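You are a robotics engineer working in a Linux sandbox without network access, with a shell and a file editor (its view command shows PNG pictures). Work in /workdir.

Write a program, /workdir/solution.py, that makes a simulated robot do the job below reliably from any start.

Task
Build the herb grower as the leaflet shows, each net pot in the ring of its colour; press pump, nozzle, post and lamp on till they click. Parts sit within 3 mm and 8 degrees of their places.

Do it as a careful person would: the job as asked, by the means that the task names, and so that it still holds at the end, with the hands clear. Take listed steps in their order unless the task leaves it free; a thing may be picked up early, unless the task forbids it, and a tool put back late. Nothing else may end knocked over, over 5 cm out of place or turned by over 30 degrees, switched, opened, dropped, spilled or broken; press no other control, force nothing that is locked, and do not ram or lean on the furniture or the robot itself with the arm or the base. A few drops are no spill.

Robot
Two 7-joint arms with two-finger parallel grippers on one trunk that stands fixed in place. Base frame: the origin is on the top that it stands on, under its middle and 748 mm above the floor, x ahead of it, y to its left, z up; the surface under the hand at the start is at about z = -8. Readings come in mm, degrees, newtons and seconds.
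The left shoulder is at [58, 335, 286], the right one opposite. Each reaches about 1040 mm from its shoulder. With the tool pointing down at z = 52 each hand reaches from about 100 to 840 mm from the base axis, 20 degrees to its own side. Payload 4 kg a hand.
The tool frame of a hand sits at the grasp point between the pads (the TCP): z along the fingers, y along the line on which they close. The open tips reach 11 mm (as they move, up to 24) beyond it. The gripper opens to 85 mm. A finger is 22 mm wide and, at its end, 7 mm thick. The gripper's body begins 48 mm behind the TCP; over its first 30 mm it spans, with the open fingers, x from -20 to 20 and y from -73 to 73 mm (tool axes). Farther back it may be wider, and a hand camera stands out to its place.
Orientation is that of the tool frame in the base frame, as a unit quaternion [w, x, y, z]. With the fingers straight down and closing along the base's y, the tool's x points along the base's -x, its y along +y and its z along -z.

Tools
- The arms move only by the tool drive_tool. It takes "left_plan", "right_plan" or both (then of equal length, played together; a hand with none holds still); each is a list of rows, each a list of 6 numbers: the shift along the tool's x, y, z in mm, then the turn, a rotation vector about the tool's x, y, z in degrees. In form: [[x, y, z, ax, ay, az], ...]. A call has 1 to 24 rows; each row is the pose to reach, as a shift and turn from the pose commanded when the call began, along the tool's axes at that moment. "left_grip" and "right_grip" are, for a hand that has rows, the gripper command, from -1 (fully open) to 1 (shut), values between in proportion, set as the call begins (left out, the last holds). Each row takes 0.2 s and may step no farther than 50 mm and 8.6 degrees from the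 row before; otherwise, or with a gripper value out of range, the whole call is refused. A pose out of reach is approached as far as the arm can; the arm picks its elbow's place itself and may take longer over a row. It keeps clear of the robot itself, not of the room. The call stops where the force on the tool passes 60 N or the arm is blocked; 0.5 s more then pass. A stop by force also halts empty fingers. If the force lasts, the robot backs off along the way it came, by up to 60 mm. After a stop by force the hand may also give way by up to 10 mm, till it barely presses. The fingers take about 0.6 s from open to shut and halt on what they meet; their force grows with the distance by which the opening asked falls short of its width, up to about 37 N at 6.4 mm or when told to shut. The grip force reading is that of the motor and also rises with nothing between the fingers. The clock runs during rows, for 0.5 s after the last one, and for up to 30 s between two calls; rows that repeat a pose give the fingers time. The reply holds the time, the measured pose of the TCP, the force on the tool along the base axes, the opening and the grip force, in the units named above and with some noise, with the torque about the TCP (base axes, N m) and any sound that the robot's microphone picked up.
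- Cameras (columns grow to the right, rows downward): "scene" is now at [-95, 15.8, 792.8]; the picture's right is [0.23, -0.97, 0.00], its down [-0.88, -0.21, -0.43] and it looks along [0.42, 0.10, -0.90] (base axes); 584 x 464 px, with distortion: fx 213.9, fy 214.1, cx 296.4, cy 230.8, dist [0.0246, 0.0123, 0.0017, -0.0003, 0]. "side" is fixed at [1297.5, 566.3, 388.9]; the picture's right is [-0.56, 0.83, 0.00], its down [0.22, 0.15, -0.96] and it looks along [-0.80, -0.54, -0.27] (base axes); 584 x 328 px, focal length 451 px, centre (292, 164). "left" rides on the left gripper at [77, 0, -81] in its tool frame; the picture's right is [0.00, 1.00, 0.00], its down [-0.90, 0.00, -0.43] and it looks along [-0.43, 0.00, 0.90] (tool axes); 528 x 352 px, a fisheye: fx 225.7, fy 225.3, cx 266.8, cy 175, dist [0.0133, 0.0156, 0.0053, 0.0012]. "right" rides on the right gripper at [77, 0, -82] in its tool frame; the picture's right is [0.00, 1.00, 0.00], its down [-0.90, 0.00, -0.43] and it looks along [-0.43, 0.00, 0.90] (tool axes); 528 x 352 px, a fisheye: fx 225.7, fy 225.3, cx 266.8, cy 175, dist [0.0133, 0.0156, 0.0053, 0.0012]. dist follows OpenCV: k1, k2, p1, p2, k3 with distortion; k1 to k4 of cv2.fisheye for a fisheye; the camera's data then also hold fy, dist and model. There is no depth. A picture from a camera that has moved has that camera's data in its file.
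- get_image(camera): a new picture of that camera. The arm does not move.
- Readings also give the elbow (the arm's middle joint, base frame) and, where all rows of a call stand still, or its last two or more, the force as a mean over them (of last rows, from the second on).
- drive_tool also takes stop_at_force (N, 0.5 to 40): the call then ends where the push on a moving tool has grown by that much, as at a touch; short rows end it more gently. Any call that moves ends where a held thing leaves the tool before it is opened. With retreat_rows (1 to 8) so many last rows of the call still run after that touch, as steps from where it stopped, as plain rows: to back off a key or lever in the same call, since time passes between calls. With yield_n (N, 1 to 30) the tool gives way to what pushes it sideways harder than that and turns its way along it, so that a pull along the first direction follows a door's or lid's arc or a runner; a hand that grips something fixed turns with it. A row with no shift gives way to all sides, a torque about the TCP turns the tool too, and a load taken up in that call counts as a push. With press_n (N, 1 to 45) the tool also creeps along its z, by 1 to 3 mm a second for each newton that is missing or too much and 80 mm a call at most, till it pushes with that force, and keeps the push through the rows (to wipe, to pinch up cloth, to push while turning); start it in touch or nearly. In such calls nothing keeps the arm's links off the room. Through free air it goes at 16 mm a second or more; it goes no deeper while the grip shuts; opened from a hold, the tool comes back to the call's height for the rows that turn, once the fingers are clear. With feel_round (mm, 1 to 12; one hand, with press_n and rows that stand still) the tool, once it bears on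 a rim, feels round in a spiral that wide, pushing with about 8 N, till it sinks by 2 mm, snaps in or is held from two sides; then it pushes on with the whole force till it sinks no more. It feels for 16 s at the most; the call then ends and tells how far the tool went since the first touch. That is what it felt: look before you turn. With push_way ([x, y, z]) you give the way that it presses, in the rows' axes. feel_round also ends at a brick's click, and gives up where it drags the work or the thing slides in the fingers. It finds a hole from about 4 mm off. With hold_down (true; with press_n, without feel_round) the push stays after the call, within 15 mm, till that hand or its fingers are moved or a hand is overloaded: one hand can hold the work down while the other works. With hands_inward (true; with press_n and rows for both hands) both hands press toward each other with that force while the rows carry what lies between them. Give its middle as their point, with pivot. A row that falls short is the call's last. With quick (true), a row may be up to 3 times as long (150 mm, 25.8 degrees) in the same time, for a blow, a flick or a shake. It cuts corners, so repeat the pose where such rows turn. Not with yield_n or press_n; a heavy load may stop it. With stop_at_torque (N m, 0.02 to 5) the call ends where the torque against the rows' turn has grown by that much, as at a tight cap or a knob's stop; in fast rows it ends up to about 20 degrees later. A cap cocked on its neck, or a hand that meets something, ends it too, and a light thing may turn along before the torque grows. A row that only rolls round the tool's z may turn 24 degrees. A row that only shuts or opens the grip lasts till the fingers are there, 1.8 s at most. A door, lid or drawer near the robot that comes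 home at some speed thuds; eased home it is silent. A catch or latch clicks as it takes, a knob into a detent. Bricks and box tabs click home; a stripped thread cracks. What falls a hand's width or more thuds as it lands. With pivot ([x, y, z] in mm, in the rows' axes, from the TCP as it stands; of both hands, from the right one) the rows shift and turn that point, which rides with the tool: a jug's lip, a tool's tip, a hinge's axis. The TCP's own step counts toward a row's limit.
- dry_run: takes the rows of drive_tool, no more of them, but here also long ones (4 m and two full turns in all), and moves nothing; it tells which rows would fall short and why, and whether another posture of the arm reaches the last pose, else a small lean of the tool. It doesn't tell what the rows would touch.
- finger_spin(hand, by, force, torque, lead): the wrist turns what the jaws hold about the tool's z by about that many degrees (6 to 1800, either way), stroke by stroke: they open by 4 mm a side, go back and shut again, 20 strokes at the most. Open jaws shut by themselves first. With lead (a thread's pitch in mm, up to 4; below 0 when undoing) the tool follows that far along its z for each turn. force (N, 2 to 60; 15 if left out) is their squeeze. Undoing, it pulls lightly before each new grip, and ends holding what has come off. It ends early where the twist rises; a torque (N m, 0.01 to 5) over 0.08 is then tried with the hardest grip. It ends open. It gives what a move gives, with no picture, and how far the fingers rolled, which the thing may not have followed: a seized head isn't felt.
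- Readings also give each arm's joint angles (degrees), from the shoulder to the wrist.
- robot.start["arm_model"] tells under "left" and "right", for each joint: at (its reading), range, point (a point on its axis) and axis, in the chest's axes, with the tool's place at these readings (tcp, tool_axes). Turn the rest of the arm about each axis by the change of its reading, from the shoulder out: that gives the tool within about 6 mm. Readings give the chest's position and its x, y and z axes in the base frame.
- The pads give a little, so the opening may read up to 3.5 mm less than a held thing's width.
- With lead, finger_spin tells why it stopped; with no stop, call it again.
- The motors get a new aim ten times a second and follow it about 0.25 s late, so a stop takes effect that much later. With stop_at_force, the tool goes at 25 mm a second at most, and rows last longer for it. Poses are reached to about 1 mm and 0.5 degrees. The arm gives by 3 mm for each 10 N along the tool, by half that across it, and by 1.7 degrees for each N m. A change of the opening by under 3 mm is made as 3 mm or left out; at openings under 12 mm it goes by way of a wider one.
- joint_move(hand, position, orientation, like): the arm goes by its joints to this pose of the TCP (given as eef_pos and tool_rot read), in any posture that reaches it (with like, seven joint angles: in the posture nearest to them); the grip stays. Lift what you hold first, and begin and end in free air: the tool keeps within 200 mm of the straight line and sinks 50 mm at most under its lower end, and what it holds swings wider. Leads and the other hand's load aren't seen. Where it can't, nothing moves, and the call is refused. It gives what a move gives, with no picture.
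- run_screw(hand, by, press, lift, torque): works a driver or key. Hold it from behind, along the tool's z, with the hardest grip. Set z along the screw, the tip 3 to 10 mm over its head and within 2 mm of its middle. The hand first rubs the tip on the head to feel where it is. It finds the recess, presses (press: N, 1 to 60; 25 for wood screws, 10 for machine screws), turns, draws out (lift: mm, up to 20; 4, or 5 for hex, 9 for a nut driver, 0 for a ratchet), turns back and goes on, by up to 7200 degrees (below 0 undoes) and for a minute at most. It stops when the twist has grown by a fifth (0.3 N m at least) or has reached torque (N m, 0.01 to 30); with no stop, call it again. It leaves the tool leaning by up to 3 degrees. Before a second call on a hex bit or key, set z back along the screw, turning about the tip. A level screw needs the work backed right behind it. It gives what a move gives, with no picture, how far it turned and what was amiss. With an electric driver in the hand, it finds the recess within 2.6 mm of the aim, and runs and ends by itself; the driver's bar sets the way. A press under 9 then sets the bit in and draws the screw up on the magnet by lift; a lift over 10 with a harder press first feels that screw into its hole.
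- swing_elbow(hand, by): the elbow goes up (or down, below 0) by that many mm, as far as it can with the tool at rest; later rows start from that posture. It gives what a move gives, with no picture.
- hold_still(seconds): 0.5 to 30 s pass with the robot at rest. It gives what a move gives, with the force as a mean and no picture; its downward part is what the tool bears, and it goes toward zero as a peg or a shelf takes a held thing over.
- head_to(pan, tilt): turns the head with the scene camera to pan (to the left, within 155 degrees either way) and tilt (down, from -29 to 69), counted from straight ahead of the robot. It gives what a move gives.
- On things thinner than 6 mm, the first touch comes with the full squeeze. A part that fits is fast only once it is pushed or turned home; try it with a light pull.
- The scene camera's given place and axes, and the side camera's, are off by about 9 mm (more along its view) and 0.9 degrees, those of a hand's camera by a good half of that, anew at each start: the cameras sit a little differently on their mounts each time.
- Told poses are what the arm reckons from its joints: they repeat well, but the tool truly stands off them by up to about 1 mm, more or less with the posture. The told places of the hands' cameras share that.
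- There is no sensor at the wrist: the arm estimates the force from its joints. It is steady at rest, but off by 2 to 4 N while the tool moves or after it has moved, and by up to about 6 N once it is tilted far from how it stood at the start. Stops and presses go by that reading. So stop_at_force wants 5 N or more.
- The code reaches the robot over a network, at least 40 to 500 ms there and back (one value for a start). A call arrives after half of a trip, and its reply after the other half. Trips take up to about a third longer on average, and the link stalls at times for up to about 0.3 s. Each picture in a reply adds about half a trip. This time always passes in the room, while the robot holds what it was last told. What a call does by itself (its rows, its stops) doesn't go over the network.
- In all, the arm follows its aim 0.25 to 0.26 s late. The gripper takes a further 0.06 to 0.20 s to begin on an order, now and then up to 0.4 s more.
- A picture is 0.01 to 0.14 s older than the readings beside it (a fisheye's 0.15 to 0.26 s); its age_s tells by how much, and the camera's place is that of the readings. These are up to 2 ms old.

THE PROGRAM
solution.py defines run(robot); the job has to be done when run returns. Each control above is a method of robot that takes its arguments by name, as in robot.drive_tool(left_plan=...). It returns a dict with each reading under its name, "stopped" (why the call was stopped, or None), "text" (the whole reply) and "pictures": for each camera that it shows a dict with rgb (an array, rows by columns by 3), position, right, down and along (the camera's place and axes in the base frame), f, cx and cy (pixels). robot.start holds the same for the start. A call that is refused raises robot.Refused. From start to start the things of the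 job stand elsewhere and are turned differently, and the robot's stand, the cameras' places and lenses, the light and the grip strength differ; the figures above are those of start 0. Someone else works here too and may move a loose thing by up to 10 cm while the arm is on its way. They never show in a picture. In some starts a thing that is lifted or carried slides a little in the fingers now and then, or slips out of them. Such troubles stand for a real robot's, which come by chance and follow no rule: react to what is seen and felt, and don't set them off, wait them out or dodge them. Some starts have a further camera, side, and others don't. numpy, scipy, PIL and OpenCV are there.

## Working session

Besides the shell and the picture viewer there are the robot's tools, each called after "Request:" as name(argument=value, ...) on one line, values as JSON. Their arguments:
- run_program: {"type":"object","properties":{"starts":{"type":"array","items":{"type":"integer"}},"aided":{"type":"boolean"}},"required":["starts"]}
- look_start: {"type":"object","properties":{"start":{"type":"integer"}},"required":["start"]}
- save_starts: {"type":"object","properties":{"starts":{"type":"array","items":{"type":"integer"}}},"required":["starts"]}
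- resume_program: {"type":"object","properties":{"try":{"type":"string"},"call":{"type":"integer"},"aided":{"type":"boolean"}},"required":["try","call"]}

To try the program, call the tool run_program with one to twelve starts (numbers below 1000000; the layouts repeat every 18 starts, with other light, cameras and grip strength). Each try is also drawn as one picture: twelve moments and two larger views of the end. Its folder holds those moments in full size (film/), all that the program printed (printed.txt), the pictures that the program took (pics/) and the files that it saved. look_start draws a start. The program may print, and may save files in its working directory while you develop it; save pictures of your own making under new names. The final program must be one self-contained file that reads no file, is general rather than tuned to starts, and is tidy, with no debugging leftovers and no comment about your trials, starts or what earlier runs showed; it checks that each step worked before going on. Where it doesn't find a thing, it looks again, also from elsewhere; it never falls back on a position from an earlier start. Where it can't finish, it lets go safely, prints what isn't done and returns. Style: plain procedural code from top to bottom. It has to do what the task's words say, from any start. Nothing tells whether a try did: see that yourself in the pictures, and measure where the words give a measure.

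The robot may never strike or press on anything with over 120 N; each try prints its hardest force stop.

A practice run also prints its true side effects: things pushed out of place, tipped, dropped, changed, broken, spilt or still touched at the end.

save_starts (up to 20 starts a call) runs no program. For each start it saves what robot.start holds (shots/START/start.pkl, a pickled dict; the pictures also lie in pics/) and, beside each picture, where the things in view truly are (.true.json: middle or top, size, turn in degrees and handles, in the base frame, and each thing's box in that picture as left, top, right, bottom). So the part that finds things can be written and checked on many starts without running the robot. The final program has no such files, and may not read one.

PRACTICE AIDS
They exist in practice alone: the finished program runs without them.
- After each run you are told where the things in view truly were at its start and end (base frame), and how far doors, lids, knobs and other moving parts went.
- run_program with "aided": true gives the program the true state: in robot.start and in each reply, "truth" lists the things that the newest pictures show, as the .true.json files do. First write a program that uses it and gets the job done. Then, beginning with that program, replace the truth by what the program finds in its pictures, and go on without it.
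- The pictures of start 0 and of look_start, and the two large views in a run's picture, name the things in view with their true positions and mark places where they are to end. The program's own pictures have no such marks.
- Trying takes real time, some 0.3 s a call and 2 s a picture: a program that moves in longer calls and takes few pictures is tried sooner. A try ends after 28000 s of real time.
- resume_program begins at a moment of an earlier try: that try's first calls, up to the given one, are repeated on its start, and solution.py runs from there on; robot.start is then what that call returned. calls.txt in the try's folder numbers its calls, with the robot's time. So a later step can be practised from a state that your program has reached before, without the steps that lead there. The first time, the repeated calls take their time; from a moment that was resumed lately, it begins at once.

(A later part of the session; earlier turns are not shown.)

```bash
cd /workdir && cat src/a_geometry.py src/b_models.py src/c_motion.py
```

```text
"""Builds the herb grower of the leaflet.

Every part has a small solid model. The hand cameras find the parts by colour and fit the
models to the edges in their pictures. Each step then plans a grip that clears the
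neighbours, measures the held part against its seat, sets it in by touch and looks at the
result. Lengths are in mm, angles in degrees, poses are 4 x 4 matrices in the base frame.
"""
from contextlib import suppress
from types import SimpleNamespace

import cv2
import numpy as np
from numpy.linalg import inv, norm
from scipy import ndimage
from scipy.optimize import linear_sum_assignment
from scipy.spatial.transform import Rotation

world = SimpleNamespace()       # the robot, its last reply and all that is known of the scene
UP = np.array([0.0, 0.0, 1.0])


# ---------------------------------------------------------------- geometry

def unit(v):
    return v / np.maximum(norm(v, axis=-1, keepdims=True), 1e-9)


def dot(a, b):
    return (a * b).sum(-1)


def angle(a, b):
    return np.degrees(np.arccos(np.clip(dot(a, b), -1, 1)))


def frame(position=(0, 0, 0), rotation=np.eye(3)):
    pose = np.eye(4)
    pose[:3, :3], pose[:3, 3] = rotation, position
    return pose


def turn(axis, degrees):
    return frame(rotation=Rotation.from_euler(axis, degrees, degrees=True).as_matrix())


def apply(pose, points):
    return np.asarray(points, float) @ pose[:3, :3].T + pose[:3, 3]


def raised(pose, height):
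    return frame(height * UP) @ pose


def nudged(pose, step):
    """The pose shifted by step[:3] and turned about its origin by step[3:] (radians)."""
    return frame(pose[:3, 3] + step[:3], Rotation.from_rotvec(step[3:]).as_matrix() @ pose[:3, :3])


def apart(a, b):
    return norm(a[:3, 3] - b[:3, 3])


def alike(a, b, within):
    """Whether poses agree within so many mm, with a degree counted as 1.5 mm."""
    return norm((a - b)[..., :3, :] * (60, 60, 60, 1), axis=(-2, -1)) < within


def swing_between(a, b):
    """The shortest turn from direction a to direction b, as a rotation vector."""
    return unit(np.cross(a, b)) * np.radians(angle(a, b))


def pointing(position, yaw, tilt=0):
    """A tool pose with the fingers down and the camera's side toward yaw, tilted that way."""
    return frame(position) @ turn('z', yaw) @ turn('x', 180) @ turn('y', tilt)


def plumb(tool):
    """The tool pose swung so that the fingers point straight down."""
    return nudged(tool, np.r_[0, 0, 0, swing_between(tool[:3, 2], -UP)])


def grid(*axes):
    return np.stack(np.meshgrid(*axes, indexing='ij'), -1).reshape(-1, len(axes)).astype(float)


# ---------------------------------------------------------------- models of the parts

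def outline(level, at):
    """The corners of a level: (z, radius), (z, half x, half y) or these and a shift in y."""
    if len(level) == 2:
        turns = np.arange(24) * np.pi / 12
        corners = 1.005 * level[1] * np.c_[np.cos(turns), np.sin(turns)]
    else:
        corners = np.array([[1, -1], [1, 1], [-1, 1], [-1, -1]]) * level[1:3] + (0, sum(level[3:]))
    return np.c_[corners + at, np.full(len(corners), level[0])]


def body(colour, levels, at=(0, 0), rims=None, sides=True):
    """A stack of convex slices. Its edges are the rims of the levels and the upright sides."""
    corners = np.array([outline(level, at) for level in levels])
    following = np.roll(corners, -1, 1)
    along = following - corners
    normals = unit(np.cross(along[:-1] + along[1:], np.diff(corners, axis=0)))
    lid = np.broadcast_to(UP, corners[:1].shape)
    faces = np.r_[-lid, normals, lid]
    edges = np.stack([corners, following, faces[:-1], faces[1:]], 2)
    edges = edges if rims is None else edges[list(rims)]
    if sides:
        edges = np.r_[edges, np.stack([corners[:-1], corners[1:], np.roll(normals, 1, 1), normals], 2)]
    solids = [np.r_[np.c_[n, dot(n, c)], [[0, 0, -1, -low[0]], [0, 0, 1, high[0]]]]
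              for n, c, low, high in zip(normals, corners, levels, levels[1:]) if high[0] > low[0]]
    hubs = np.broadcast_to(corners.mean(1, keepdims=True), corners.shape)
    skin = []
    for across, up in [(0.5, 0.5)] if len(levels[0]) == 2 else grid((0.15, 0.5, 0.85), (0.25, 0.75)):
        rings = np.r_[hubs[:1], corners + across * along, hubs[-1:]]
        skin.append(np.stack([rings[:-1] + up * np.diff(rings, axis=0), faces], 2))
    return SimpleNamespace(colour=colour, edges=edges.reshape(-1, 4, 3), solids=solids, line=0,
                           skin=np.reshape(skin, (-1, 2, 3)), corners=corners.reshape(-1, 3))


def mark(colour, level, at=(0, 0), line=0):
    """A flat outline that faces up: a step in colour, or a bright (1) or dark (-1) line."""
    corners = outline(level, at)
    up = np.broadcast_to(UP, corners.shape)
    return SimpleNamespace(colour=colour, solids=[], line=line, corners=corners,
                           edges=np.stack([corners, np.roll(corners, -1, 0), up, up / 2], 1),
                           skin=np.stack([corners, up], 1))


def shape(pieces, spacing=2, luma=1.0, tint=None):
    """Joins pieces to a model.

    luma is how much brightness counts beside hue at its edges. With tint, only its outline
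    is used, where that mix of red, green and blue drops.
    """
    edges = np.concatenate([piece.edges for piece in pieces])
    counts = np.maximum(1, np.round(norm(edges[:, 1] - edges[:, 0], axis=1) / spacing)).astype(int)
    along = np.concatenate([(np.arange(count) + 0.5) / count for count in counts])[:, None]
    start, end, left, right = np.moveaxis(np.repeat(edges, counts, 0), 1, 0)
    lines = np.concatenate([[piece.line] * len(piece.edges) for piece in pieces])
    corners = np.concatenate([piece.corners for piece in pieces])
    centre = (corners.min(0) + corners.max(0)) / 2
    radius = norm(corners - centre, axis=1).max()
    colours = dict.fromkeys(piece.colour for piece in pieces if piece.colour)
    return SimpleNamespace(
        points=start + (end - start) * along, tangents=unit(end - start), left=left, right=right,
        sharp=dot(left, right) < 0.6, line=np.repeat(lines, counts), luma=luma, tint=tint,
        solids=[solid for piece in pieces for solid in piece.solids],
        bulk=[solid for p in pieces if p.colour in (None, pieces[0].colour) for solid in p.solids],
        skins={c: np.concatenate([p.skin for p in pieces if p.colour == c]) for c in colours},
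        corners=corners, centre=centre, radius=radius, large=radius > 50)


POT_COLOURS = ('purple', 'red', 'green', 'yellow')
RINGS = ((-60, 35), (60, 35), (-60, -27), (60, -27))
FLOAT_AT, FILTER_AT, CAP_AT, POST_AT = (0, 44), (-37.5, 0), (0, -36), (0, 85)
FLOOR, DECK_SEAT, DECK_TOP = 4, 61, 72

SHAPES = {
    'leaflet': shape([body('white', [(2, 210, 1), (259, 210, 1, 148)]),
                      body(None, [(0, 200, 95, 100), (250, 200, 20, 170)], rims=(), sides=False)], 10),
    'tank': shape([body('teal', [(0, 100, 70), (FLOOR, 100, 70)], rims=(), sides=False),
                   body('teal', [(0, 16.5, 14), (61.5, 16.5, 14)], POST_AT),
                   body(None, [(0, 16.5), (24.2, 16.5)], FLOAT_AT, rims=(), sides=False),
                   body(None, [(0, 37, 19.5), (10, 37, 19.5)], (-12.5, 0), rims=(), sides=False),
                   mark(None, (24.4, 16), FLOAT_AT, 1), mark(None, (11.3, 23, 18), line=1),
                   mark(None, (61.5, 14.8, 11.9), POST_AT, 1)]
                  + [body('teal', [(0, x, y), (67.4, x, y)], (s * (100 - x), s * (70 - y)), sides=False)
                     for x, y in ((100, 1.5), (1.5, 70)) for s in (-1, 1)], 4, tint=(-2.5, 2.5, 0)),
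    'deck': shape([body('white', [(7, 100, 70), (11, 100, 70)], rims=(1,), sides=False),
                   body(None, [(0, 96, 66), (7, 96, 66)], rims=(), sides=False),
                   body('teal', [(11, 5, 19.5), (27, 5, 19.5)], (0, 6.4)),
                   mark(None, (11, 5.5), FLOAT_AT), mark(None, (11, 12.7), CAP_AT)]
                  + [mark(None, (11, 15.7), at) for at in RINGS]
                  + [mark(None, (11, 24.4), at, -1) for at in RINGS], 4),
    'lamp': shape([body('teal', [(0, 85, 25), (14.4, 85, 25)], (0, -82)),
                   body('teal', [(6.6, 12, 24), (21.1, 12, 24)], (0, -33.5)),
                   body('teal', [(0, 12.2, 9.6), (22.4, 12.2, 9.6)])], 3, 0.3),
    'post': shape([body('metal', [(0, 13, 10), (177, 13, 10)]),
                   body('dark', [(177, 9, 6), (193.6, 9, 6)])], 3),
    'pump': shape([body('dark', [(0, 21, 16), (30.6, 21, 16)]), body('dark', [(30.6, 4.5), (43.5, 4.5)]),
                   mark(None, (43.5, 2.6))]),
    'filter': shape([body('blue', [(0, 9, 17), (32, 9, 17)])]),
    'nozzle': shape([body('orange', [(0, 9.1), (14.8, 9.1), (14.8, 14), (22.6, 14)])]),
    'cap': shape([body('dark', [(0, 11.5), (7.9, 12), (7.9, 17), (19.5, 17)])]),
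    'float': shape([body('white', [(0, 12), (3, 13.4), (21.6, 13.4), (21.6, 3.1), (66, 3.1)]),
                    body('red', [(66, 4), (80, 4)])]),
    'pellet': shape([body('brown', [(0, 8.5), (24, 11.4), (50.7, 11.3)])]),
    'dome': shape([body('white', [(0, 21.1), (19.4, 21), (26.1, 19.5), (31, 12.3)])], 2, 0.5),
    **{colour + ' pot': shape([body(colour, [(0, 12), (31.6, 15.3), (31.6, 20.9), (34.7, 20.9),
                                             (34.7, 17.3), (42.4, 17.3), (43.8, 16.1)]),
                               mark(None, (43.8, 13.1))]) for colour in POT_COLOURS}}


def tip_reach(gap):
    """How far the finger tips stand beyond the TCP at this opening."""
    return np.sqrt(57.5 ** 2 - (gap / 2 - 5.7) ** 2) - 33.1


def hand_boxes(gap):
    """The hand as boxes in the tool frame: the ranges of x, y and z. The pads come first."""
    g, t = gap / 2, tip_reach(gap)
    finger = [(11, g, g + 7.5, t - 38, t), (7, g + 7.5, g + 12.5, t - 40, t - 6),
              (19.5, g, g + 14, t - 62, t - 38), (13.5, g, g + 32, t - 62, t - 44)]
    boxes = [[(-x, x), sorted((s * near, s * far)), (back, front)]
             for x, near, far, back, front in finger for s in (-1, 1)]
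    return boxes + [[(-20, 20), (-56 - g / 2.5, 56 + g / 2.5), (-100, -52)],
                    [(-45, 45), (-45, 45), (-150, -72)], [(35, 102), (-25, 25), (-125, -68)],
                    [(-62, 55), (-55, 55), (-360, -135)]]


def fingers_shape(gap):
    """What the hand's own camera sees of it. Only the pads' far edges and tips serve as edges."""
    model = shape([body(None, [(level, np.ptp(x) / 2, np.ptp(y) / 2) for level in z],
                        (np.mean(x), np.mean(y)), rims=(1,) if number < 2 else (), sides=number < 2)
                   for number, (x, y, z) in enumerate(hand_boxes(gap)[:9])], tint=(-1, 0, 1))
    model.left[model.points[:, 0] > 5] = 0
    return model


def entry(solids, starts, ends, grow=0.0):
    """The share of each line from start to end at which it enters a solid; inf if it doesn't."""
    first = np.full(len(ends), np.inf)
    for planes in solids:
        outside = starts @ planes[:, :3].T - planes[:, 3] - grow
        nearing = (starts - ends) @ planes[:, :3].T + 1e-9
        crossing = outside / nearing
        enters = np.where(nearing > 0, crossing, 0).max(1, initial=0)
        leaves = np.where(nearing < 0, crossing, 1).min(1, initial=1)
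        first = np.where(enters < leaves, np.minimum(first, enters), first)
    return first


def tops(solids, pose, places):
    """The height of the solids' top over each place (x, y); -inf beside them."""
    starts, ends = [apply(inv(pose), np.c_[places, np.full(len(places), z)]) for z in (500, -500)]
    return 500 - 1000 * entry(solids, starts, ends)


def middle(thing):
    return apply(thing.pose, SHAPES[thing.kind].centre)


# ---------------------------------------------------------------- arms

SIDES = {'left': 1, 'right': -1}
UPPER_ARM, FOREARM, WRIST_TO_TCP = 420.8, 314.4, 309.5


def note(reply):
    """Keeps the newest readings, and counts the joints that have clicked and not come off again."""
    world.reply = reply
    heard = str(reply.get('heard'))
    world.clicks += heard.count('snap') - heard.count('pop')


def tool_pose(hand):
    w, x, y, z = world.reply[hand + '_tool_rot']
    return frame(world.reply[hand + '_eef_pos'], Rotation.from_quat([x, y, z, w]).as_matrix())


def opening(hand):
    return world.reply[hand + '_finger_gap']


def force(hand):
    return np.array(world.reply[hand + '_force'], float)


def posture(hand, poses):
    """How the arm stands at these tool poses with its elbow up."""
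    shoulder = np.array([60, 330 * SIDES[hand], 286.0])
    x, y, z, tcp = np.moveaxis(np.asarray(poses)[..., :3, :], -1, 0)
    wrist = tcp - WRIST_TO_TCP * z
    span, way = norm(wrist - shoulder, axis=-1), unit(wrist - shoulder)
    reach = np.clip(span, 120, 734)[..., None]
    along = (UPPER_ARM ** 2 - FOREARM ** 2 + reach ** 2) / (2 * reach)
    side = unit(np.cross(UP, way))
    elbow = shoulder + along * way + np.sqrt(UPPER_ARM ** 2 - along ** 2) * np.cross(way, side)
    fore = unit(wrist - elbow)
    return SimpleNamespace(
        span=span, shoulder=shoulder, elbow=elbow, wrist=wrist, bend=angle(fore, z),
        out=norm((wrist - shoulder)[..., :2], axis=-1),
        heading=np.degrees(np.arctan2(way[..., 1], way[..., 0])),
        flank=np.degrees(np.arctan2(dot(z, side), dot(z, np.cross(side, fore)))),
        roll=-np.degrees(np.arctan2(dot(fore, y), dot(fore, x))))


def strain(hand, poses):
    """0 where the arm stands at ease, 1 and more where it comes too near a limit."""
    arm = posture(hand, poses)
    return np.max([(arm.span - 660) / 62, (340 - arm.span) / 60, (220 - arm.out) / 90,
                   (arm.bend - 98) / 13, (32 - arm.bend) / 15, (abs(arm.flank) - 80) / 40,
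                   (abs(arm.roll) - 105) / 52], axis=0).clip(0)


def glide(hand, start, end, step=45):
    """Rows from pose to pose, turning the way round that the wrist allows."""
    swings = [swing_between(-UP, pose[:3, 2]) for pose in (start, end)]
    xs = [Rotation.from_rotvec(-s).apply(pose[:3, 0]) for s, pose in zip(swings, (start, end))]
    first, last = [np.degrees(np.arctan2(x[1], x[0])) for x in xs]
    ways = []
    for extra in (0, -360, 360):
        spin = (last - first + 180) % 360 - 180 + extra
        turning = abs(spin) + np.degrees(norm(swings[1] - swings[0]))
        count = int(max(apart(start, end) / step, turning / 8.3)) + 1
        parts = np.r_[np.arange(0.5, count), count] / count
        rows = [nudged(pointing(start[:3, 3], first + spin * f),
                       np.r_[(end - start)[:3, 3] * f, swings[0] * (1 - f) + swings[1] * f])
                for f in parts]
        if extra == 0 and turning < 15 and apart(start, end) < 200:
            return rows
        roll = world.reply[hand + '_joint angles'][6] * SIDES[hand]
        roll = np.unwrap(np.r_[roll, posture(hand, rows).roll], period=360)
        ways.append((max(abs(roll[-1]), 180), rows))
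    return min(ways, key=lambda way: way[0])[1]


def drive(hand, poses, gap=None, **options):
    """Plays the poses as rows, with the fingers set to gap. False if the call was stopped."""
    if gap is not None:
        options[hand + '_grip'] = float(np.clip(1 - gap / 42.5, -1, 1))
    start = tool_pose(hand)
    for first in range(0, len(poses), 24):
        steps = inv(start) @ np.array(poses[first:first + 24])
        rows = np.c_[steps[:, :3, 3], Rotation.from_matrix(steps[:, :3, :3]).as_rotvec(degrees=True)]
        note(world.robot.drive_tool(**{hand + '_plan': rows.tolist()}, **options))
        if world.reply['stopped']:
            return False
        start = start @ steps[-1]
    return True


def move(hand, pose, gap=None, step=45):
    """A straight move through free air that ends at rest. True if the tool got there."""
    return drive(hand, glide(hand, tool_pose(hand), pose, step) + [pose], gap) and alike(tool_pose(hand), pose, 8)


def move_exactly(hand, pose, gap=None):
    """A move with what is left over trimmed off. The arm aims in whole millimetres."""
    move(hand, pose, gap, 20)
    rest = np.round((pose - tool_pose(hand))[:3, 3] * (0.9, 0.9, 0))
    if 0 < norm(rest) < 8:
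        drive(hand, 2 * [frame(rest) @ tool_pose(hand)])
    return alike(tool_pose(hand), pose, 5)


def set_fingers(hand, gap):
    drive(hand, [tool_pose(hand)], gap)


def twisted(hand):
    """Whether shoulder or wrist is turned the other way round from what posture() expects."""
    joints = world.reply[hand + '_joint angles']
    heading = posture(hand, tool_pose(hand)).heading
    return abs(joints[0] + SIDES[hand] * heading) > 85 or abs(joints[4]) > 150 or joints[5] < 0


def lift_elbow(hand):
    """Brings the elbow back to the top of its circle, where posture() expects it."""
    off = posture(hand, tool_pose(hand)).elbow - world.reply[hand + '_elbow']
    if norm(off) > 70 and off[2] > 4:
        with suppress(world.robot.Refused):
            note(world.robot.swing_elbow(hand=hand, by=float(off[2] + 15)))
```

```bash
cd /workdir && cat src/d_edges.py src/h_main.py
```

```text
# ---------------------------------------------------------------- pictures and model fitting

WOOD = np.array([165.0, 133.0, 100.0])      # pictures are balanced so that the table has this colour
COLOURS = {     # hue, saturation and value after balancing
    'teal': ((85, 180), (0.11, 0.55), (10, 400)), 'green': ((80, 140), (0.36, 2), (25, 400)),
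    'blue': ((195, 240), (0.3, 2), (25, 400)), 'purple': ((255, 320), (0.25, 2), (20, 400)),
    'red': ((-20, 13), (0.4, 2), (30, 400)), 'yellow': ((38, 62), (0.55, 2), (40, 400)),
    'orange': ((16, 33), (0.55, 2), (110, 999)), 'brown': ((10, 25.5), (0.2, 0.6), (20, 140)),
    'dark': ((-99, 400), (-1, 0.24), (-99, 105)), 'white': ((-99, 400), (-1, 0.22), (105, 400)),
    'metal': ((-99, 400), (-1, 0.25), (75, 400)), 'wood': ((24, 40), (0.2, 0.53), (50, 400))}


def make_view(hand, picture, tool, gap):
    axes = Rotation.from_matrix(np.array([picture[k] for k in ('right', 'down', 'along')]).T)
    view = SimpleNamespace(
        hand=hand, rgb=np.asarray(picture['rgb'], np.float32), tool=tool, gap=gap, colours={},
        told=frame(picture['position'], axes.as_matrix()), fingers=fingers_shape(gap),
        focal=np.array([picture['f'], picture['fy']]), dist=np.r_[1, picture['dist']][::-1],
        centre=np.array([picture['cx'], picture['cy']]) - 0.5, light=WOOD[1], loads=[])
    pixels = project(view, grid(range(100, 620, 15), range(-500, 500, 15), [world.table]))
    rgb = sample(view.rgb, pixels[None])
    hue, saturation, value = cv2.cvtColor(rgb, cv2.COLOR_RGB2HSV)[0].T
    wood = in_picture(view, pixels) & (abs(hue - 32) < 16) & (abs(saturation - 0.37) < 0.2) & (value > 60)
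    if wood.sum() > 30:
        table = np.median(rgb[0, wood], axis=0)
        view.light = table[1]
        world.casts[hand].append(table / table[1])
    return view


def take_view(hand):
    picture = world.robot.get_image(camera=hand)['pictures'][hand]
    view = make_view(hand, picture, tool_pose(hand), opening(hand))
    if world.held[hand]:
        view.loads = [(SHAPES[world.held[hand].thing.kind], view.tool @ world.held[hand].pose)]
    return view


def balanced(view):
    """The picture as hue, saturation and value, free of the camera's cast and exposure."""
    cast = np.median(world.casts[view.hand] or [WOOD / WOOD[1]], axis=0)
    rgb = cv2.GaussianBlur(view.rgb, (0, 0), 0.7) * np.float32(WOOD / cast / view.light)
    hsv = cv2.cvtColor(rgb, cv2.COLOR_RGB2HSV)
    hsv[..., 0] = (hsv[..., 0] + 30) % 360 - 30
    return hsv


def colour_map(view, colour):
    """How well each pixel fits the colour, from 0 to 255."""
    if not view.colours:
        channels = cv2.split(balanced(view))
        for name, ranges in COLOURS.items():
            fits = [np.minimum(c - low, high - c) / soft
                    for c, (low, high), soft in zip(channels, ranges, (6, 0.1, 30))]
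            view.colours[name] = np.uint8(255 * (np.min(fits, axis=0) + 0.5).clip(0, 1))
        view.colours['dark'] = np.minimum(view.colours['dark'], 255 - view.colours['teal'])
    return view.colours[colour]


def camera(view):
    return view.told @ world.mount[view.hand]


def project(view, points):
    local = apply(inv(camera(view)), points)
    aside = np.hypot(local[..., :1], local[..., 1:2]) + 1e-9
    off_axis = np.arctan2(aside, local[..., 2:])
    return local[..., :2] * (off_axis * np.polyval(view.dist, off_axis ** 2) / aside) * view.focal + view.centre


def in_picture(view, pixels):
    inside = ((pixels > 5) & (pixels < np.array(view.rgb.shape[1::-1]) - 6)).all(-1)
    return inside & (norm(pixels - view.centre, axis=-1) < 1.09 * view.focal[0])


def sample(image, pixels, method=cv2.INTER_LINEAR):
    return cv2.remap(image, np.asarray(pixels, np.float32), None, method)


def shade(view, points, colour):
    return sample(colour_map(view, colour), project(view, points)[None])[0] / 255


def unhidden(view, points, others):
    """Which points the camera sees past its own fingers and the other things."""
    eye = camera(view)[:3, 3]
    seen = in_picture(view, project(view, points))
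    rays = unit(points - eye)
    for model, pose in [(view.fingers, view.tool)] + view.loads + [(SHAPES[o.kind], o.pose) for o in others]:
        toward = apply(pose, model.centre) - eye
        near = seen & (toward @ toward - (rays @ toward) ** 2 < (model.radius + 2) ** 2)
        if near.any():
            back = inv(pose)
            seen[near] = np.isinf(entry(model.solids, apply(back, eye), apply(back, points[near]), 1.2))
    return seen


def visible_edges(model, pose, view, others):
    """The numbers of the edge points that show in the view. others=None: nothing hides them."""
    eye = apply(inv(pose), camera(view)[:3, 3])
    toward = unit(eye - model.points)
    left, right = dot(toward, model.left), dot(toward, model.right)
    outer = (model.line == 0) & (model.tint is not None)
    index = np.flatnonzero((left * right < 0) | (model.sharp & ~outer & (np.minimum(left, right) > 0.08)))
    ends = (model.points - 200 * outer[:, None] * toward)[index]
    index = index[np.isinf(entry(model.solids, eye, ends, -0.1))]
    return index if others is None else index[unhidden(view, apply(pose, model.points[index]), others)]


def find_edges(model, pose, view, index, reach):
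    """Looks across each edge point, up to reach pixels far, for the edge in the picture."""
    points = apply(pose, model.points[index])
    pixels = project(view, points + np.r_[np.zeros((1, 3)), 0.1 * np.eye(3)][:, None])
    slopes = 10 * (pixels[1:] - pixels[0])
    along = unit(np.einsum('jni,nj->ni', slopes, model.tangents[index] @ pose[:3, :3].T))
    across = along[:, ::-1] * (1, -1)
    gain = np.einsum('ni,jni->nj', across, slopes)
    outward = np.sign(dot(gain, (model.left + model.right)[index] @ pose[:3, :3].T))
    steps = np.arange(-reach - 2.5, reach + 2.6, 0.5)
    spots = pixels[0][:, None] + steps[:, None] * across[:, None]
    rgb = sum(sample(view.rgb, spots + k * along[:, None], cv2.INTER_CUBIC) for k in (-0.7, 0.7)) / 2
    change = (rgb[:, 5:-3] - rgb[:, 3:-5]) / 2 + (rgb[:, 6:-2] - rgb[:, 2:-6]) / 4
    if model.tint is None:
        strength = norm(change - (1 - model.luma) * change.mean(2, keepdims=True), axis=2) / model.luma ** 0.5
    else:
        strength = -outward[:, None] * (change @ model.tint)
    grey = rgb.sum(2)
    ridge = (2 * grey[:, 4:-4] + grey[:, 3:-5] + grey[:, 5:-3]
             - grey[:, :-8] - grey[:, 1:-7] - grey[:, 8:] - grey[:, 7:-1]) / 8
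    line = model.line[index, None]
    strength = np.where(line, line * ridge, strength).clip(0)
    before, at, after, steps = strength[:, :-2], strength[:, 1:-1], strength[:, 2:], steps[5:-5]
    merit = ((at >= before) & (at > after)) * np.sqrt(at) * np.exp(-0.85 * (steps / reach) ** 2)
    best = np.arange(len(index)), merit.argmax(1)
    before, at, after, found = before[best], at[best], after[best], merit[best] > 0
    offset = steps[best[1]] + 0.25 * (before - after) / np.minimum(before - 2 * at + after, -1e-6)
    return SimpleNamespace(points=points, gain=gain, offset=offset * found,
                           weight=found * at ** 2 / (at ** 2 + (grey.mean(1) / 28).clip(4, 10) ** 2),
                           swell=outward * (norm(model.right[index], axis=1) > 0.9))


def trusted(edges, reach):
    return edges.weight / (1 + (edges.offset / (0.4 * reach)) ** 2) ** 2


def fit(kind, pose, views, others, spread, reaches=(4, 3, 2, 2), axes=np.eye(3)):
    """Moves the pose till the model's edges lie on those in the views.

    spread tells how far it may be off along and about the axes, in mm and degrees.
    """
    model = SHAPES[kind]
    hub = frame(model.centre)
    prior = np.diag(np.r_[spread[:3], np.radians(spread[3:]), 0.3].clip(1e-5) ** -2.0)
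    indices = [visible_edges(model, pose, view, others) for view in views]
    total = np.zeros(7)
    for reach in reaches:
        matrix, vector = prior.copy(), -prior @ total
        for view, index in zip(views, indices):
            if len(index) > 4:
                edges = find_edges(model, pose, view, index, reach)
                turning = np.cross(edges.points - apply(pose, model.centre), edges.gain)
                rows = np.c_[edges.gain @ axes, turning @ axes, edges.swell]
                weighted = rows.T * trusted(edges, reach) * min(3, 150 / len(index))
                matrix, vector = matrix + weighted @ rows, vector + weighted @ (edges.offset - total[6] * edges.swell)
        step = np.linalg.solve(matrix, vector)
        total += step
        pose = nudged(pose @ hub, np.r_[axes @ step[:3], axes @ step[3:6]]) @ inv(hub)
    return pose


def calibrate(views, things, reaches):
    """Fits the cameras' mounts, the table's height and the things on it to all views at once."""
    sights = []
    for view in views:
        pads = SimpleNamespace(pose=view.tool)
        sights.append((view, None, pads, view.fingers, visible_edges(view.fingers, view.tool, view, None)))
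        for number, thing in enumerate(things):
            model = SHAPES[thing.kind]
            sights.append((view, number, thing, model, visible_edges(model, thing.pose, view, besides(thing))))
    spread = np.r_[np.tile([4, 4, 7, 0.01, 0.01, 0.01], 2), 20, np.tile([20, 20, 0.1], len(things))]
    total = np.zeros(len(spread))
    for reach in reaches:
        matrix, vector = np.diag(spread ** -2.0), -total / spread ** 2
        for view, number, thing, model, index in sights:
            if len(index) < 8:
                continue
            edges, eye = find_edges(model, thing.pose, view, index, reach), camera(view)
            columns = np.arange(6) + 6 * list(SIDES).index(view.hand)
            rows = -np.c_[edges.gain @ eye[:3, :3], np.cross(edges.points - eye[:3, 3], edges.gain) @ eye[:3, :3]]
            if number is not None:
                columns = np.r_[columns, 13 + 3 * number + np.arange(2), 12, 15 + 3 * number]
                rows = np.c_[rows, edges.gain, np.cross(edges.points - thing.pose[:3, 3], edges.gain)[:, 2]]
            weighted = rows.T * trusted(edges, reach) * (0.3 if number is None else 1)
            matrix[np.ix_(columns, columns)] += weighted @ rows
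            vector[columns] += weighted @ edges.offset
        step = np.linalg.solve(matrix, vector)
        total += step
        for hand, change in zip(SIDES, step[:12].reshape(2, 6)):
            world.mount[hand] = world.mount[hand] @ nudged(frame(), change)
        world.table += step[12]
        for thing, (x, y, yaw) in zip(things, step[13:].reshape(-1, 3)):
            thing.pose = nudged(thing.pose, np.array([x, y, step[12], 0, 0, yaw]))


def calibrate_by_fingers(views):
    """A first correction of each mount, from the pads against the blend of all backgrounds."""
    for hand in SIDES:
        own, results = [view for view in views if view.hand == hand], []
        blend = SimpleNamespace(**{**vars(own[0]), 'rgb': np.median([view.rgb for view in own], axis=0)})
        for shift in grid((0, -9, 9), (0, -9, 9), (0, -12, 12)):
            world.mount[hand] = frame(shift)
            calibrate([blend], [], (16, 16, 12, 8, 5, 3))
            index = visible_edges(blend.fingers, blend.tool, blend, None)
            edges = find_edges(blend.fingers, blend.tool, blend, index, 3)
            results.append((trusted(edges, 3).mean() - 0.002 * norm(world.mount[hand][:3, 3]), world.mount[hand]))
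        world.mount[hand] = max(results, key=lambda result: result[0])[1]


def besides(*things):
    """All things whose place is known, but for these."""
    return [t for t in world.things if t.pose is not None and not any(t is other for other in things)]


# ---------------------------------------------------------------- the job

PARTS = (['tank', 'deck', 'lamp', 'leaflet', 'post', 'pump', 'filter', 'nozzle', 'cap']
         + [colour + ' pot' for colour in POT_COLOURS] + ['float'] + 4 * ['pellet'] + 4 * ['dome'])
MOST_TRIES = 16


def leaflet_steps():
    """The seats in the leaflet's order, each with the number of clicks heard once it is filled."""
    tank, deck, post = named('tank'), named('deck'), named('post')
    steps = [('pump', tank, (0, 0, FLOOR)), ('nozzle', tank, (0, 0, FLOOR + 32.3)),
             ('float', tank, FLOAT_AT + (FLOOR,)), ('filter', tank, FILTER_AT + (FLOOR,)),
             ('deck', tank, (0, 0, DECK_SEAT))]
    steps += [(kind, deck, at + (z,)) for kind, z in (('pot', -20.3), ('pellet', -16.3), ('dome', 14.7)) for at in RINGS]
    steps += [('cap', deck, CAP_AT + (3.1,)), ('post', deck, POST_AT + (-31.8,)), ('lamp', post, (0, 0, 177))]
    clicks = np.cumsum([kind in PRESS_ON for kind, _, _ in steps])
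    return [SimpleNamespace(kind=kind, base=base, pose=frame(at), clicks=count, done=False, tries=0)
            for (kind, base, at), count in zip(steps, clicks)]


def inspect(seat):
    """Looks over all that is built before the next stage. Before the pots it reads the rings."""
    views = search(grower())
    if seat.kind == 'pot' and grower().pose is not None:
        for step, colour in zip([step for step in world.steps if step.kind == 'pot'], ring_colours(views)):
            step.kind = colour + ' pot'


def confirm(thing, seat, hand):
    """Checks a part that has been set in: by its click, after a press if need be, or by a look."""
    if thing.kind in PRESS_ON and world.clicks < seat.clicks:
        press_with_tips(thing, hand)
    views = [take_view(hand)]
    see_base(seat, views)
    if not (world.clicks >= seat.clicks if thing.kind in PRESS_ON else sits_right(thing, seat, views)):
        views = views_round(middle(thing))
        see_base(seat, views)
        if thing.kind in PRESS_ON or not sits_right(thing, seat, views):
            set_pose(thing, None)
            review(views)
            return
    tick_off(thing, seat)


def tick_off(thing, seat):
    seat.done = True
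    if thing.kind == 'deck':
        seat.base.seat = SimpleNamespace(base=thing, pose=inv(seat.pose))
    else:
        thing.seat = seat
    set_pose(thing, place(seat))


def in_seat(thing, seat):
    """Whether a part that was found anew has come to rest in this seat."""
    return (world.clicks >= seat.clicks and apart(thing.pose, place(seat)) < 3
            and alike(thing.pose @ symmetries(thing.kind), place(seat), 12).any())


def install(seat):
    """One try at filling the seat. It may end with the part only put down for a better grip."""
    held = next((world.held[hand] for hand in SIDES if holding(hand)), None)
    loose = [thing for thing in world.things if thing.kind == seat.kind and not thing.seat]
    known = [thing for thing in loose if thing.pose is not None]
    if grower().pose is None or not (held or known):
        return search(grower() if grower().pose is None else loose[0])
    for step in [step for step in world.steps if step.kind == seat.kind and not step.done]:
        for thing in known:
            if in_seat(thing, step):
                return tick_off(thing, step)
    known = [thing for thing in known if middle(thing)[2] > world.table + DECK_SEAT] or known
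    if held:
        held.misses += 1
        plans = [plan_move(held.thing, seat if held.thing.kind == seat.kind and held.misses < 3 else None, held)]
    else:
        plans = [plan_move(thing, seat) for thing in known]
    plan = min(filter(None, plans), key=lambda plan: plan.cost, default=None)
    if plan is None:
        way = None if held else plan_drag(known[0], seat)
        return drag(way) if way else set_down(held.hand) if held else search(known[0])
    if not ((held or take(plan)) and put(plan)):
        if plan.thing.pose is None and not holding(plan.hand):
            search(plan.thing)
    elif plan.seat:
        confirm(plan.thing, seat, plan.hand)
    elif plan.end[2, 2] < 0.9:      # laid on its side, it may have rolled
        search(plan.thing)


def build():
    """Works through the steps till all are done or one has failed too often."""
    for _ in range(3):
        if any(named(kind).pose is None for kind in ('tank', 'deck', 'leaflet')):
            survey()
    while named('leaflet').pose is not None:
        seat = next((seat for seat in world.steps if not seat.done), None)
        if seat is None or seat.tries >= MOST_TRIES:
            return
        seat.tries += 1
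        with suppress(world.robot.Refused):
            if seat.kind == 'pot' or (seat.kind in ('deck', 'post') and seat.tries == 1):
                inspect(seat)
            else:
                install(seat)


def run(robot):
    vars(world).update(
        robot=robot, reply=robot.start, clicks=0, parked={'right'}, chance=np.random.default_rng(0),
        table=-5.0, table_top=np.ones((len(MAP_X), len(MAP_Y)), bool),
        mount={hand: frame() for hand in SIDES}, casts={hand: [] for hand in SIDES},
        held={hand: None for hand in SIDES}, failures={hand: [] for hand in SIDES},
        things=[SimpleNamespace(kind=kind, pose=None, seat=None, mark=0, missed=False, last_pose=frame((550, 100, 0)))
                for kind in PARTS])
    world.steps = leaflet_steps()
    build()
    for hand in SIDES:
        if holding(hand):
            set_down(hand)
        park(hand)
    left = [seat.kind for seat in world.steps if not seat.done]
    print('Not done: ' + ', '.join(left) if left else 'The herb grower is built.')
```

```bash
cd /workdir && cat src/e_find.py
```

```text
# ---------------------------------------------------------------- finding the parts

CELL = 3
MAP_X, MAP_Y = np.arange(0, 1044, CELL), np.arange(-660, 756, CELL)
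ROUND = ('nozzle', 'cap', 'float', 'pellet', 'dome', 'pot')
RESTS = {       # the ways in which a part can rest other than upright, as turns about its own axes
    'pump': [('x', 90), ('y', 90), ('x', 132), ('y', 142)], 'post': [('x', 90), ('y', 90)],
    'filter': [('y', 90), ('x', 90)], 'nozzle': [('y', 72), ('y', 90), ('y', 180)],
    'cap': [('y', 90), ('y', 57), ('y', 180)], 'float': [('y', 92)], 'pellet': [('y', 88), ('y', 180)],
    'dome': [('y', 90), ('y', 180)], 'pot': [('y', 74), ('y', 180)], 'lamp': [('x', 90), ('x', 172)]}
NESTING = ({'pellet', 'pot'}, {'pellet', 'dome'}, {'nozzle', 'pump'})
ON_TABLE = np.array([8, 8, 0, 0, 0, 15])
ANYHOW = np.array([8, 8, 4, 6, 6, 15])
FAINT, SEEN, PLAIN = 0.25, 0.38, 0.55       # grades of a match


def family(kind):
    return kind.split()[-1]


def rests(kind):
    return [frame()] + [turn(*way) for way in RESTS.get(family(kind), [])]


def resting(kind, attitude, place, floor):
    """The pose of a part that is turned so, with its middle over place, standing on floor."""
    model = SHAPES[kind]
    x, y = np.asarray(place) - apply(attitude, model.centre)[:2]
    return frame((x, y, floor - apply(attitude, model.corners)[:, 2].min())) @ attitude


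def match(kind, pose, views, others, wary=False):
    """How well edges and colours in the views bear out the pose, from 0 to 1; None if hidden.

    With wary, the more of it is hidden the lower the mark, down to 0.
    """
    model = SHAPES[kind]
    marks, ways, shades, whole = [], [], {colour: [0.55] * 3 for colour in model.skins}, [0]
    for view in views:
        index = visible_edges(model, pose, view, None)
        whole.append(len(index))
        index = index[unhidden(view, apply(pose, model.points[index]), others)]
        if len(index) < 5:
            continue
        edges = find_edges(model, pose, view, index, 2)
        slack = np.hypot(0.7, 0.5 * norm(edges.gain, axis=1))
        marks += list(edges.weight * np.exp(-0.5 * (edges.offset / slack) ** 2))
        ways += list(unit(edges.gain[:, :2]))
        eye = apply(inv(pose), camera(view)[:3, 3])
        for colour, skin in model.skins.items():
            points = skin[dot(unit(eye - skin[:, 0]), skin[:, 1]) > 0.4, 0]
            points = apply(pose, points[np.isinf(entry(model.solids, eye, points, -0.1))])
            points = points[unhidden(view, points, others)]
            if len(points) and (colour != 'metal' or abs(pose[2, 2]) < 0.7):
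                shades[colour] += list(np.maximum(shade(view, points, colour), 0.35 - 0.35 * shade(view, points, 'wood')))
    if len(marks) < max(8, 0.2 * max(whole)):
        return 0 if wary else None
    ways, ballast = np.array(ways), 5 * np.eye(2)       # edges of every direction have to agree
    share = np.linalg.det((ways.T * marks) @ ways + np.mean(marks) * ballast) / np.linalg.det(ways.T @ ways + ballast)
    share *= min(1, 2 * len(marks) / sum(whole)) if wary else 1
    return float(np.sqrt(share) * min(1, np.mean([np.mean(values) for values in shades.values()]) / 0.6))


def outlet_turned(pose, views, others):
    """The pump looks alike from four sides. Turns its pose to the side on which the outlet shows."""
    hub, box = frame((0, 0, 15.3)), SHAPES['pump'].solids[:1]
    choices = []
    for quarter in range(0, 360, 90):
        twin = pose @ hub @ turn('x', quarter) @ inv(hub)
        tip = apply(twin, grid([0], [0], range(35, 44, 2)))
        marks = 2 * [-1 if twin[2, 2] < -0.9 else 0.25 if quarter == 0 else 0.1 + 0.1 * twin[2, 2]]
        for view in views:
            eye, shows = camera(view)[:3, 3], unhidden(view, tip, others)
            beside_box = np.isinf(entry(box, apply(inv(twin), eye), apply(inv(twin), 2 * tip - eye), 1))
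            before_box = angle(twin[:3, 2], unit(eye - tip)) < 45
            aside = 8.5 * unit(np.cross(twin[:3, 2], tip - eye))
            rgb = np.log(sample(view.rgb, project(view, np.array([tip, tip - aside, tip + aside]))) + 8)
            left, right = (rgb[1:] - rgb[0]) @ (3 * np.eye(3) - 0.8)
            contrast = (norm(left + right, axis=1) - norm(left - right, axis=1)) / 2
            marks += [*contrast[shows & beside_box], *np.minimum(4 * contrast, 0.6)[shows & before_box]]
        choices.append((np.mean(marks), twin))
    return max(choices, key=lambda choice: choice[0])[1]


def overhead(views, height):
    """For each colour a map of how well the views agree on it at this height."""
    others, size = besides(), (len(MAP_X), len(MAP_Y))
    points = grid(MAP_X[::4] + 1.5 * CELL, MAP_Y[::4] + 1.5 * CELL, [height])
    sums, weights = {colour: np.zeros(size, np.float32) for colour in COLOURS}, 0.05
    for view in views:
        weight = unhidden(view, points, others) * (400 / norm(points - camera(view)[:3, 3], axis=1)) ** 3
        coarse = np.float32(np.c_[project(view, points), weight]).reshape(size[0] // 4, -1, 3)
        fine = cv2.resize(coarse, size[::-1])
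        pixels, weight = fine[..., :2].copy(), fine[..., 2].copy()
        weights = weights + weight
        for colour in sums:
            sums[colour] += weight * sample(colour_map(view, colour), pixels)
    return {colour: total / weights / 255 for colour, total in sums.items()}


def guesses(kind, attitude, floor, views, maps, count):
    """Poses at which the part's footprint fills a patch of its colour, at count places at most."""
    model = SHAPES[kind]
    half = int(model.radius / CELL) + 9
    steps = CELL * np.arange(-half, half + 1)
    top = tops(model.bulk, resting(kind, attitude, (0, 0), 0), grid(steps, steps)).reshape(len(steps), -1)
    inside = np.isfinite(top)
    rim = ndimage.binary_dilation(inside, iterations=8 if model.large else 4) & ~inside
    stencil = np.float32(inside / inside.sum() - rim / rim.sum())
    colour, height = next(iter(model.skins)), min(0.6 * np.percentile(top[inside], 90), 32)
    if kind == 'post' and attitude[2, 2] > 0.9:     # its sides mirror the table, so it is told by its tenon
        colour, height = 'dark', 186
    height = 8 * round((floor + height) / 8)
    if height not in maps:
        maps[height] = overhead(views, height)
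    layer = maps[height][colour] ** (3 if inside.sum() > 300 else 1.5)
    spins = family(kind) in ROUND and abs(attitude[2, 2]) > 0.99
    yaws = np.arange(0, 360, 360 if spins else 5 if model.large else 15)
    scores = np.zeros((len(yaws), *layer.shape), np.uint8)
    for score, yaw in zip(scores, yaws):
        turned = ndimage.rotate(stencil, yaw, reshape=False, order=1)
        score[:] = 255 * cv2.filter2D(layer, -1, turned, borderType=cv2.BORDER_CONSTANT).clip(0, 1)
    poses, near = [], int(0.6 * model.radius / CELL)
    for _ in range(count):
        corner = np.array(np.unravel_index(scores.argmax(), scores.shape)[1:]).clip(near) - near
        patch = scores[:, corner[0]:corner[0] + 2 * near + 1, corner[1]:corner[1] + 2 * near + 1]
        least = max(30, 0.8 * patch.max())
        while patch.max() > least:
            k, i, j = np.unravel_index(patch.argmax(), patch.shape)
            place = MAP_X[corner[0] + i], MAP_Y[corner[1] + j]
            poses.append(resting(kind, turn('z', yaws[k]) @ attitude, place, floor))
            patch[abs((yaws - yaws[k] + 180) % 360 - 180) < 40] = 0
        patch[:] = 0
    return poses


def nearest_views(views, point, count):
    showing = [view for view in views if unhidden(view, point[None], [])[0]]
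    return sorted(showing, key=lambda view: norm(camera(view)[:3, 3] - point))[:count]


def jiggled(hubs, size, radius):
    """The poses, each shifted and turned at random by about size mm at that radius."""
    steps = world.chance.normal(0, size, (len(hubs), 6))
    hubs = np.array(hubs)
    hubs[:, :3, 3] += steps[:, :3] / 2
    hubs[:, :3, :3] = Rotation.from_rotvec(steps[:, 3:] / radius).as_matrix() @ hubs[:, :3, :3]
    return hubs


def colour_fits(kind, centre, views):
    """Poses of any attitude near the centre at which the part has its colour in all views."""
    model, steps = SHAPES[kind], np.arange(-24, 25)
    colour, cell = next(iter(model.skins)), (model.radius + 30) / 24
    slabs = (centre + cell * grid(steps, steps, steps)).reshape(7, -1, 3)
    fill = np.mean([[np.where(unhidden(view, slab, besides()), shade(view, slab, colour), 0.5) for slab in slabs]
                    for view in views], axis=0) * (slabs[..., 2] > world.table)
    fill = fill.reshape(49, 49, 49) ** 2
    probes = np.c_[0.9 * (world.chance.permutation(model.points)[:100] - model.centre), np.ones(100)]
    hubs = np.array([frame(rotation=r) for r in Rotation.from_quat(world.chance.normal(size=(300, 4))).as_matrix()])
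    scores = np.zeros(len(hubs))
    for size in np.geomspace(14, 1, 90):
        trials = jiggled(hubs, size, model.radius)
        marks = ndimage.map_coordinates(fill, np.moveaxis(trials[:, :3] @ probes.T, 1, 0) / cell + 24, order=1)
        better = marks.mean(1) > scores
        hubs[better], scores[better] = trials[better], marks.mean(1)[better]
    return list(frame(centre) @ hubs[np.argsort(-scores)[:120:3]] @ frame(-model.centre))


def leaning(kind, pose, views):
    """The match and pose of a part near this pose, if it may lean on things in any way."""
    model = SHAPES[kind]
    starts = [] if model.large else colour_fits(kind, apply(pose, model.centre), views)
    best = match(kind, pose, views, besides(), True), pose
    for _ in range(len(starts) + 40):
        hub = frame(model.centre)
        pose = starts.pop() if starts else jiggled([best[1] @ hub], 8, model.radius)[0] @ inv(hub)
        for reaches in (6, 4, 3), (3, 2, 2):
            pose = fit(kind, pose, views, besides(), np.array([5, 5, 5, 20, 20, 20]), reaches)
        score = match(kind, pose, views, besides(), True)
        if score > best[0] + 0.02:
            best = score, pose
    return best


def on_table(point, slack=CELL):
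    return world.table_top[np.ix_(abs(MAP_X - point[0]) < slack, abs(MAP_Y - point[1]) < slack)].any()


def possible(kind, pose, heights):
    """Whether a thing could be there: over the table, borne by something and not inside another."""
    points = apply(pose, SHAPES[kind].points)
    core = (points + points.mean(0)) / 2
    if kind in ('leaflet', 'tank', 'deck'):
        return points[:, 0].mean() > 100
    for other in besides():
        pair = {family(kind), family(other.kind)}
        if 'deck' not in pair and 'tank' not in pair and pair not in NESTING:
            local = apply(inv(other.pose), core)
            if np.isfinite(entry(SHAPES[other.kind].solids, local, local)).mean() > 0.1:
                return False
    return on_table(core.mean(0), 25) and sunk(heights, points) > -6


def right_way_up(kind, pose, views, others):
    """Picks among the poses that look almost or wholly alike."""
    if kind == 'filter' and pose[2, 2] < -0.1:
        return pose @ frame(2 * SHAPES[kind].centre) @ turn('x', 180)
    return outlet_turned(pose, views, others) if kind == 'pump' else pose


def candidates_for(kind, count, views, maps, falls, hints):
    """Fitted poses at which a part may be, each with its match and the views that show it."""
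    model, starts, candidates = SHAPES[kind], list(hints), []
    for number, attitude in enumerate(rests(kind)):
        usual = number == 0 or (kind in ('pump', 'post') and number < 3)
        for floor in ([0, DECK_SEAT] if kind == 'deck' else [0, 8, DECK_TOP]) if falls else [0] if usual else []:
            starts += guesses(kind, attitude, world.table + floor, views, maps, count)
    if kind == 'leaflet':       # its print has many edges on which a fit can catch
        starts = [start @ frame((slide, 0, 0)) for start in starts for slide in range(-45, 46, 15)]
    for start in starts:
        near = views if kind == 'leaflet' else nearest_views(views, apply(start, model.centre), 6)
        for reaches in [(5, 3), (12, 8, 6, 4)][:1 + model.large] if len(near) > 1 else []:
            pose = fit(kind, start, near, besides(), ON_TABLE, reaches)
            pose = fit(kind, pose, near, besides(), ANYHOW if falls else ON_TABLE, (4, 3, 2, 2))
            candidates.append((match(kind, pose, near, besides(), True), pose, near))
    return sorted(candidates, key=lambda candidate: -candidate[0])


def find(kinds, views, upset=False):
    """Looks in the views for those things of these kinds whose place is not known.

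    With upset they may lie in any way, also in the tank, on other parts or in a seat.
    """
    maps = {}
    for kind in dict.fromkeys(kinds):
        missing, hints = [thing for thing in lost() if thing.kind == kind], []
        if not missing:
            continue
        heights, falls = widened(height_map(besides()), 3), upset and kind not in ('tank', 'leaflet')
        for pose in [thing.last_pose for thing in missing if upset]:
            hints += [pose, raised(pose, sunk(heights, apply(pose, SHAPES[kind].points)))]
        hints += [place(seat) for seat in world.steps
                  if upset and family(seat.kind) == family(kind) and seat.base.pose is not None]
        candidates = candidates_for(kind, len(missing) + 2, views, maps, falls, hints)
        for thing in missing:
            candidates = [c for c in candidates if possible(kind, c[1], heights)]
            leaders = candidates[:1]
            if falls and leaders:
                rivals = [c for c in candidates if apart(c[1], leaders[0][1]) > 50 and leaders[0][0] < PLAIN]
                leaders += [(*leaning(kind, pose, near), near) for _, pose, near in leaders + rivals[:1]]
            for _, pose, near in leaders[:] if kind in ('tank', 'deck') else []:    # much alike from both sides
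                starts = round_about(pose) + round_about(pose @ turn('z', 180))
                leaders.append((*best_fit(kind, starts, near, besides(), ON_TABLE, enough=1), near))
            thing.mark, pose, near = max((c for c in leaders if c[0] and possible(kind, c[1], heights)),
                                         key=lambda c: c[0], default=(0, None, None))
            if thing.mark > (SEEN if falls else FAINT):
                set_pose(thing, right_way_up(kind, pose, near, besides()))


def round_about(pose):
    return [frame(shift) @ pose for shift in grid((0, -7, 7), (0, -7, 7), [0])]


def best_fit(kind, starts, views, others, spread, axes=np.eye(3), enough=PLAIN):
    """The match and pose of the best fit; the other starts are tried if the first isn't enough."""
    best = None, starts[0]
    for number, start in enumerate(starts):
        pose = fit(kind, start, views, others, spread, (6, 4, 3, 2, 2), axes)
        score = match(kind, pose, views, others)
        if number == 0 and (score is None or score > enough):
            return score, pose
        if number == 0 or (score or 0) > best[0] + 0.05:
            best = score, pose
    return best


def track(thing, views, spread=(3, 3, 0, 0, 0, 4)):
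    """Follows a thing that is near its last place. Returns the match, which is 1 if it is hidden."""
    score, pose = best_fit(thing.kind, round_about(thing.pose), views, besides(thing), np.array(spread))
    if score is not None and score > SEEN:
        thing.mark = score
        set_pose(thing, right_way_up(thing.kind, pose, views, besides(thing)))
    return 1 if score is None else score


def set_pose(thing, pose):
    """Notes where a thing is (None: unknown), and with it all that is built onto it."""
    thing.pose = pose
    if pose is not None:
        thing.last_pose = pose
    for other in world.things:
        if other.seat and other.seat.base is thing:
            set_pose(other, None if pose is None else pose @ other.seat.pose)


def place(seat):
    return seat.base.pose @ seat.pose


def named(kind):
    return next(thing for thing in world.things if thing.kind == kind)


def grower():
    """The part by which the grower is followed: the tank, and the deck once that covers it."""
    return named('deck') if named('tank').seat else named('tank')


def lost():
    held = [load.thing for load in world.held.values() if load]
    return [t for t in world.things if t.pose is None and not t.seat and not any(t is h for h in held)]


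def ring_colours(views):
    """The colour that is printed round each hole of the deck."""
    deck, hues = named('deck'), []
    for at in RINGS:
        ring, plate = [apply(deck.pose, outline((11, radius), at)) for radius in (24.4, 19.5)]
        ratios = [np.ones(3)]
        for view in nearest_views(views, middle(deck), 5):
            on, off = [sample(view.rgb, project(view, points)[None])[0] + 9 for points in (ring, plate)]
            ratios += list((on / off)[unhidden(view, ring, besides(deck))])
        hues.append(cv2.cvtColor(np.float32([[np.median(ratios, axis=0)]]), cv2.COLOR_RGB2HSV)[0, 0, 0])
    misfit = np.subtract.outer(hues, [np.mean(COLOURS[colour][0]) for colour in POT_COLOURS])
    return [POT_COLOURS[k] for k in linear_sum_assignment(abs((misfit + 180) % 360 - 180))[1]]
```

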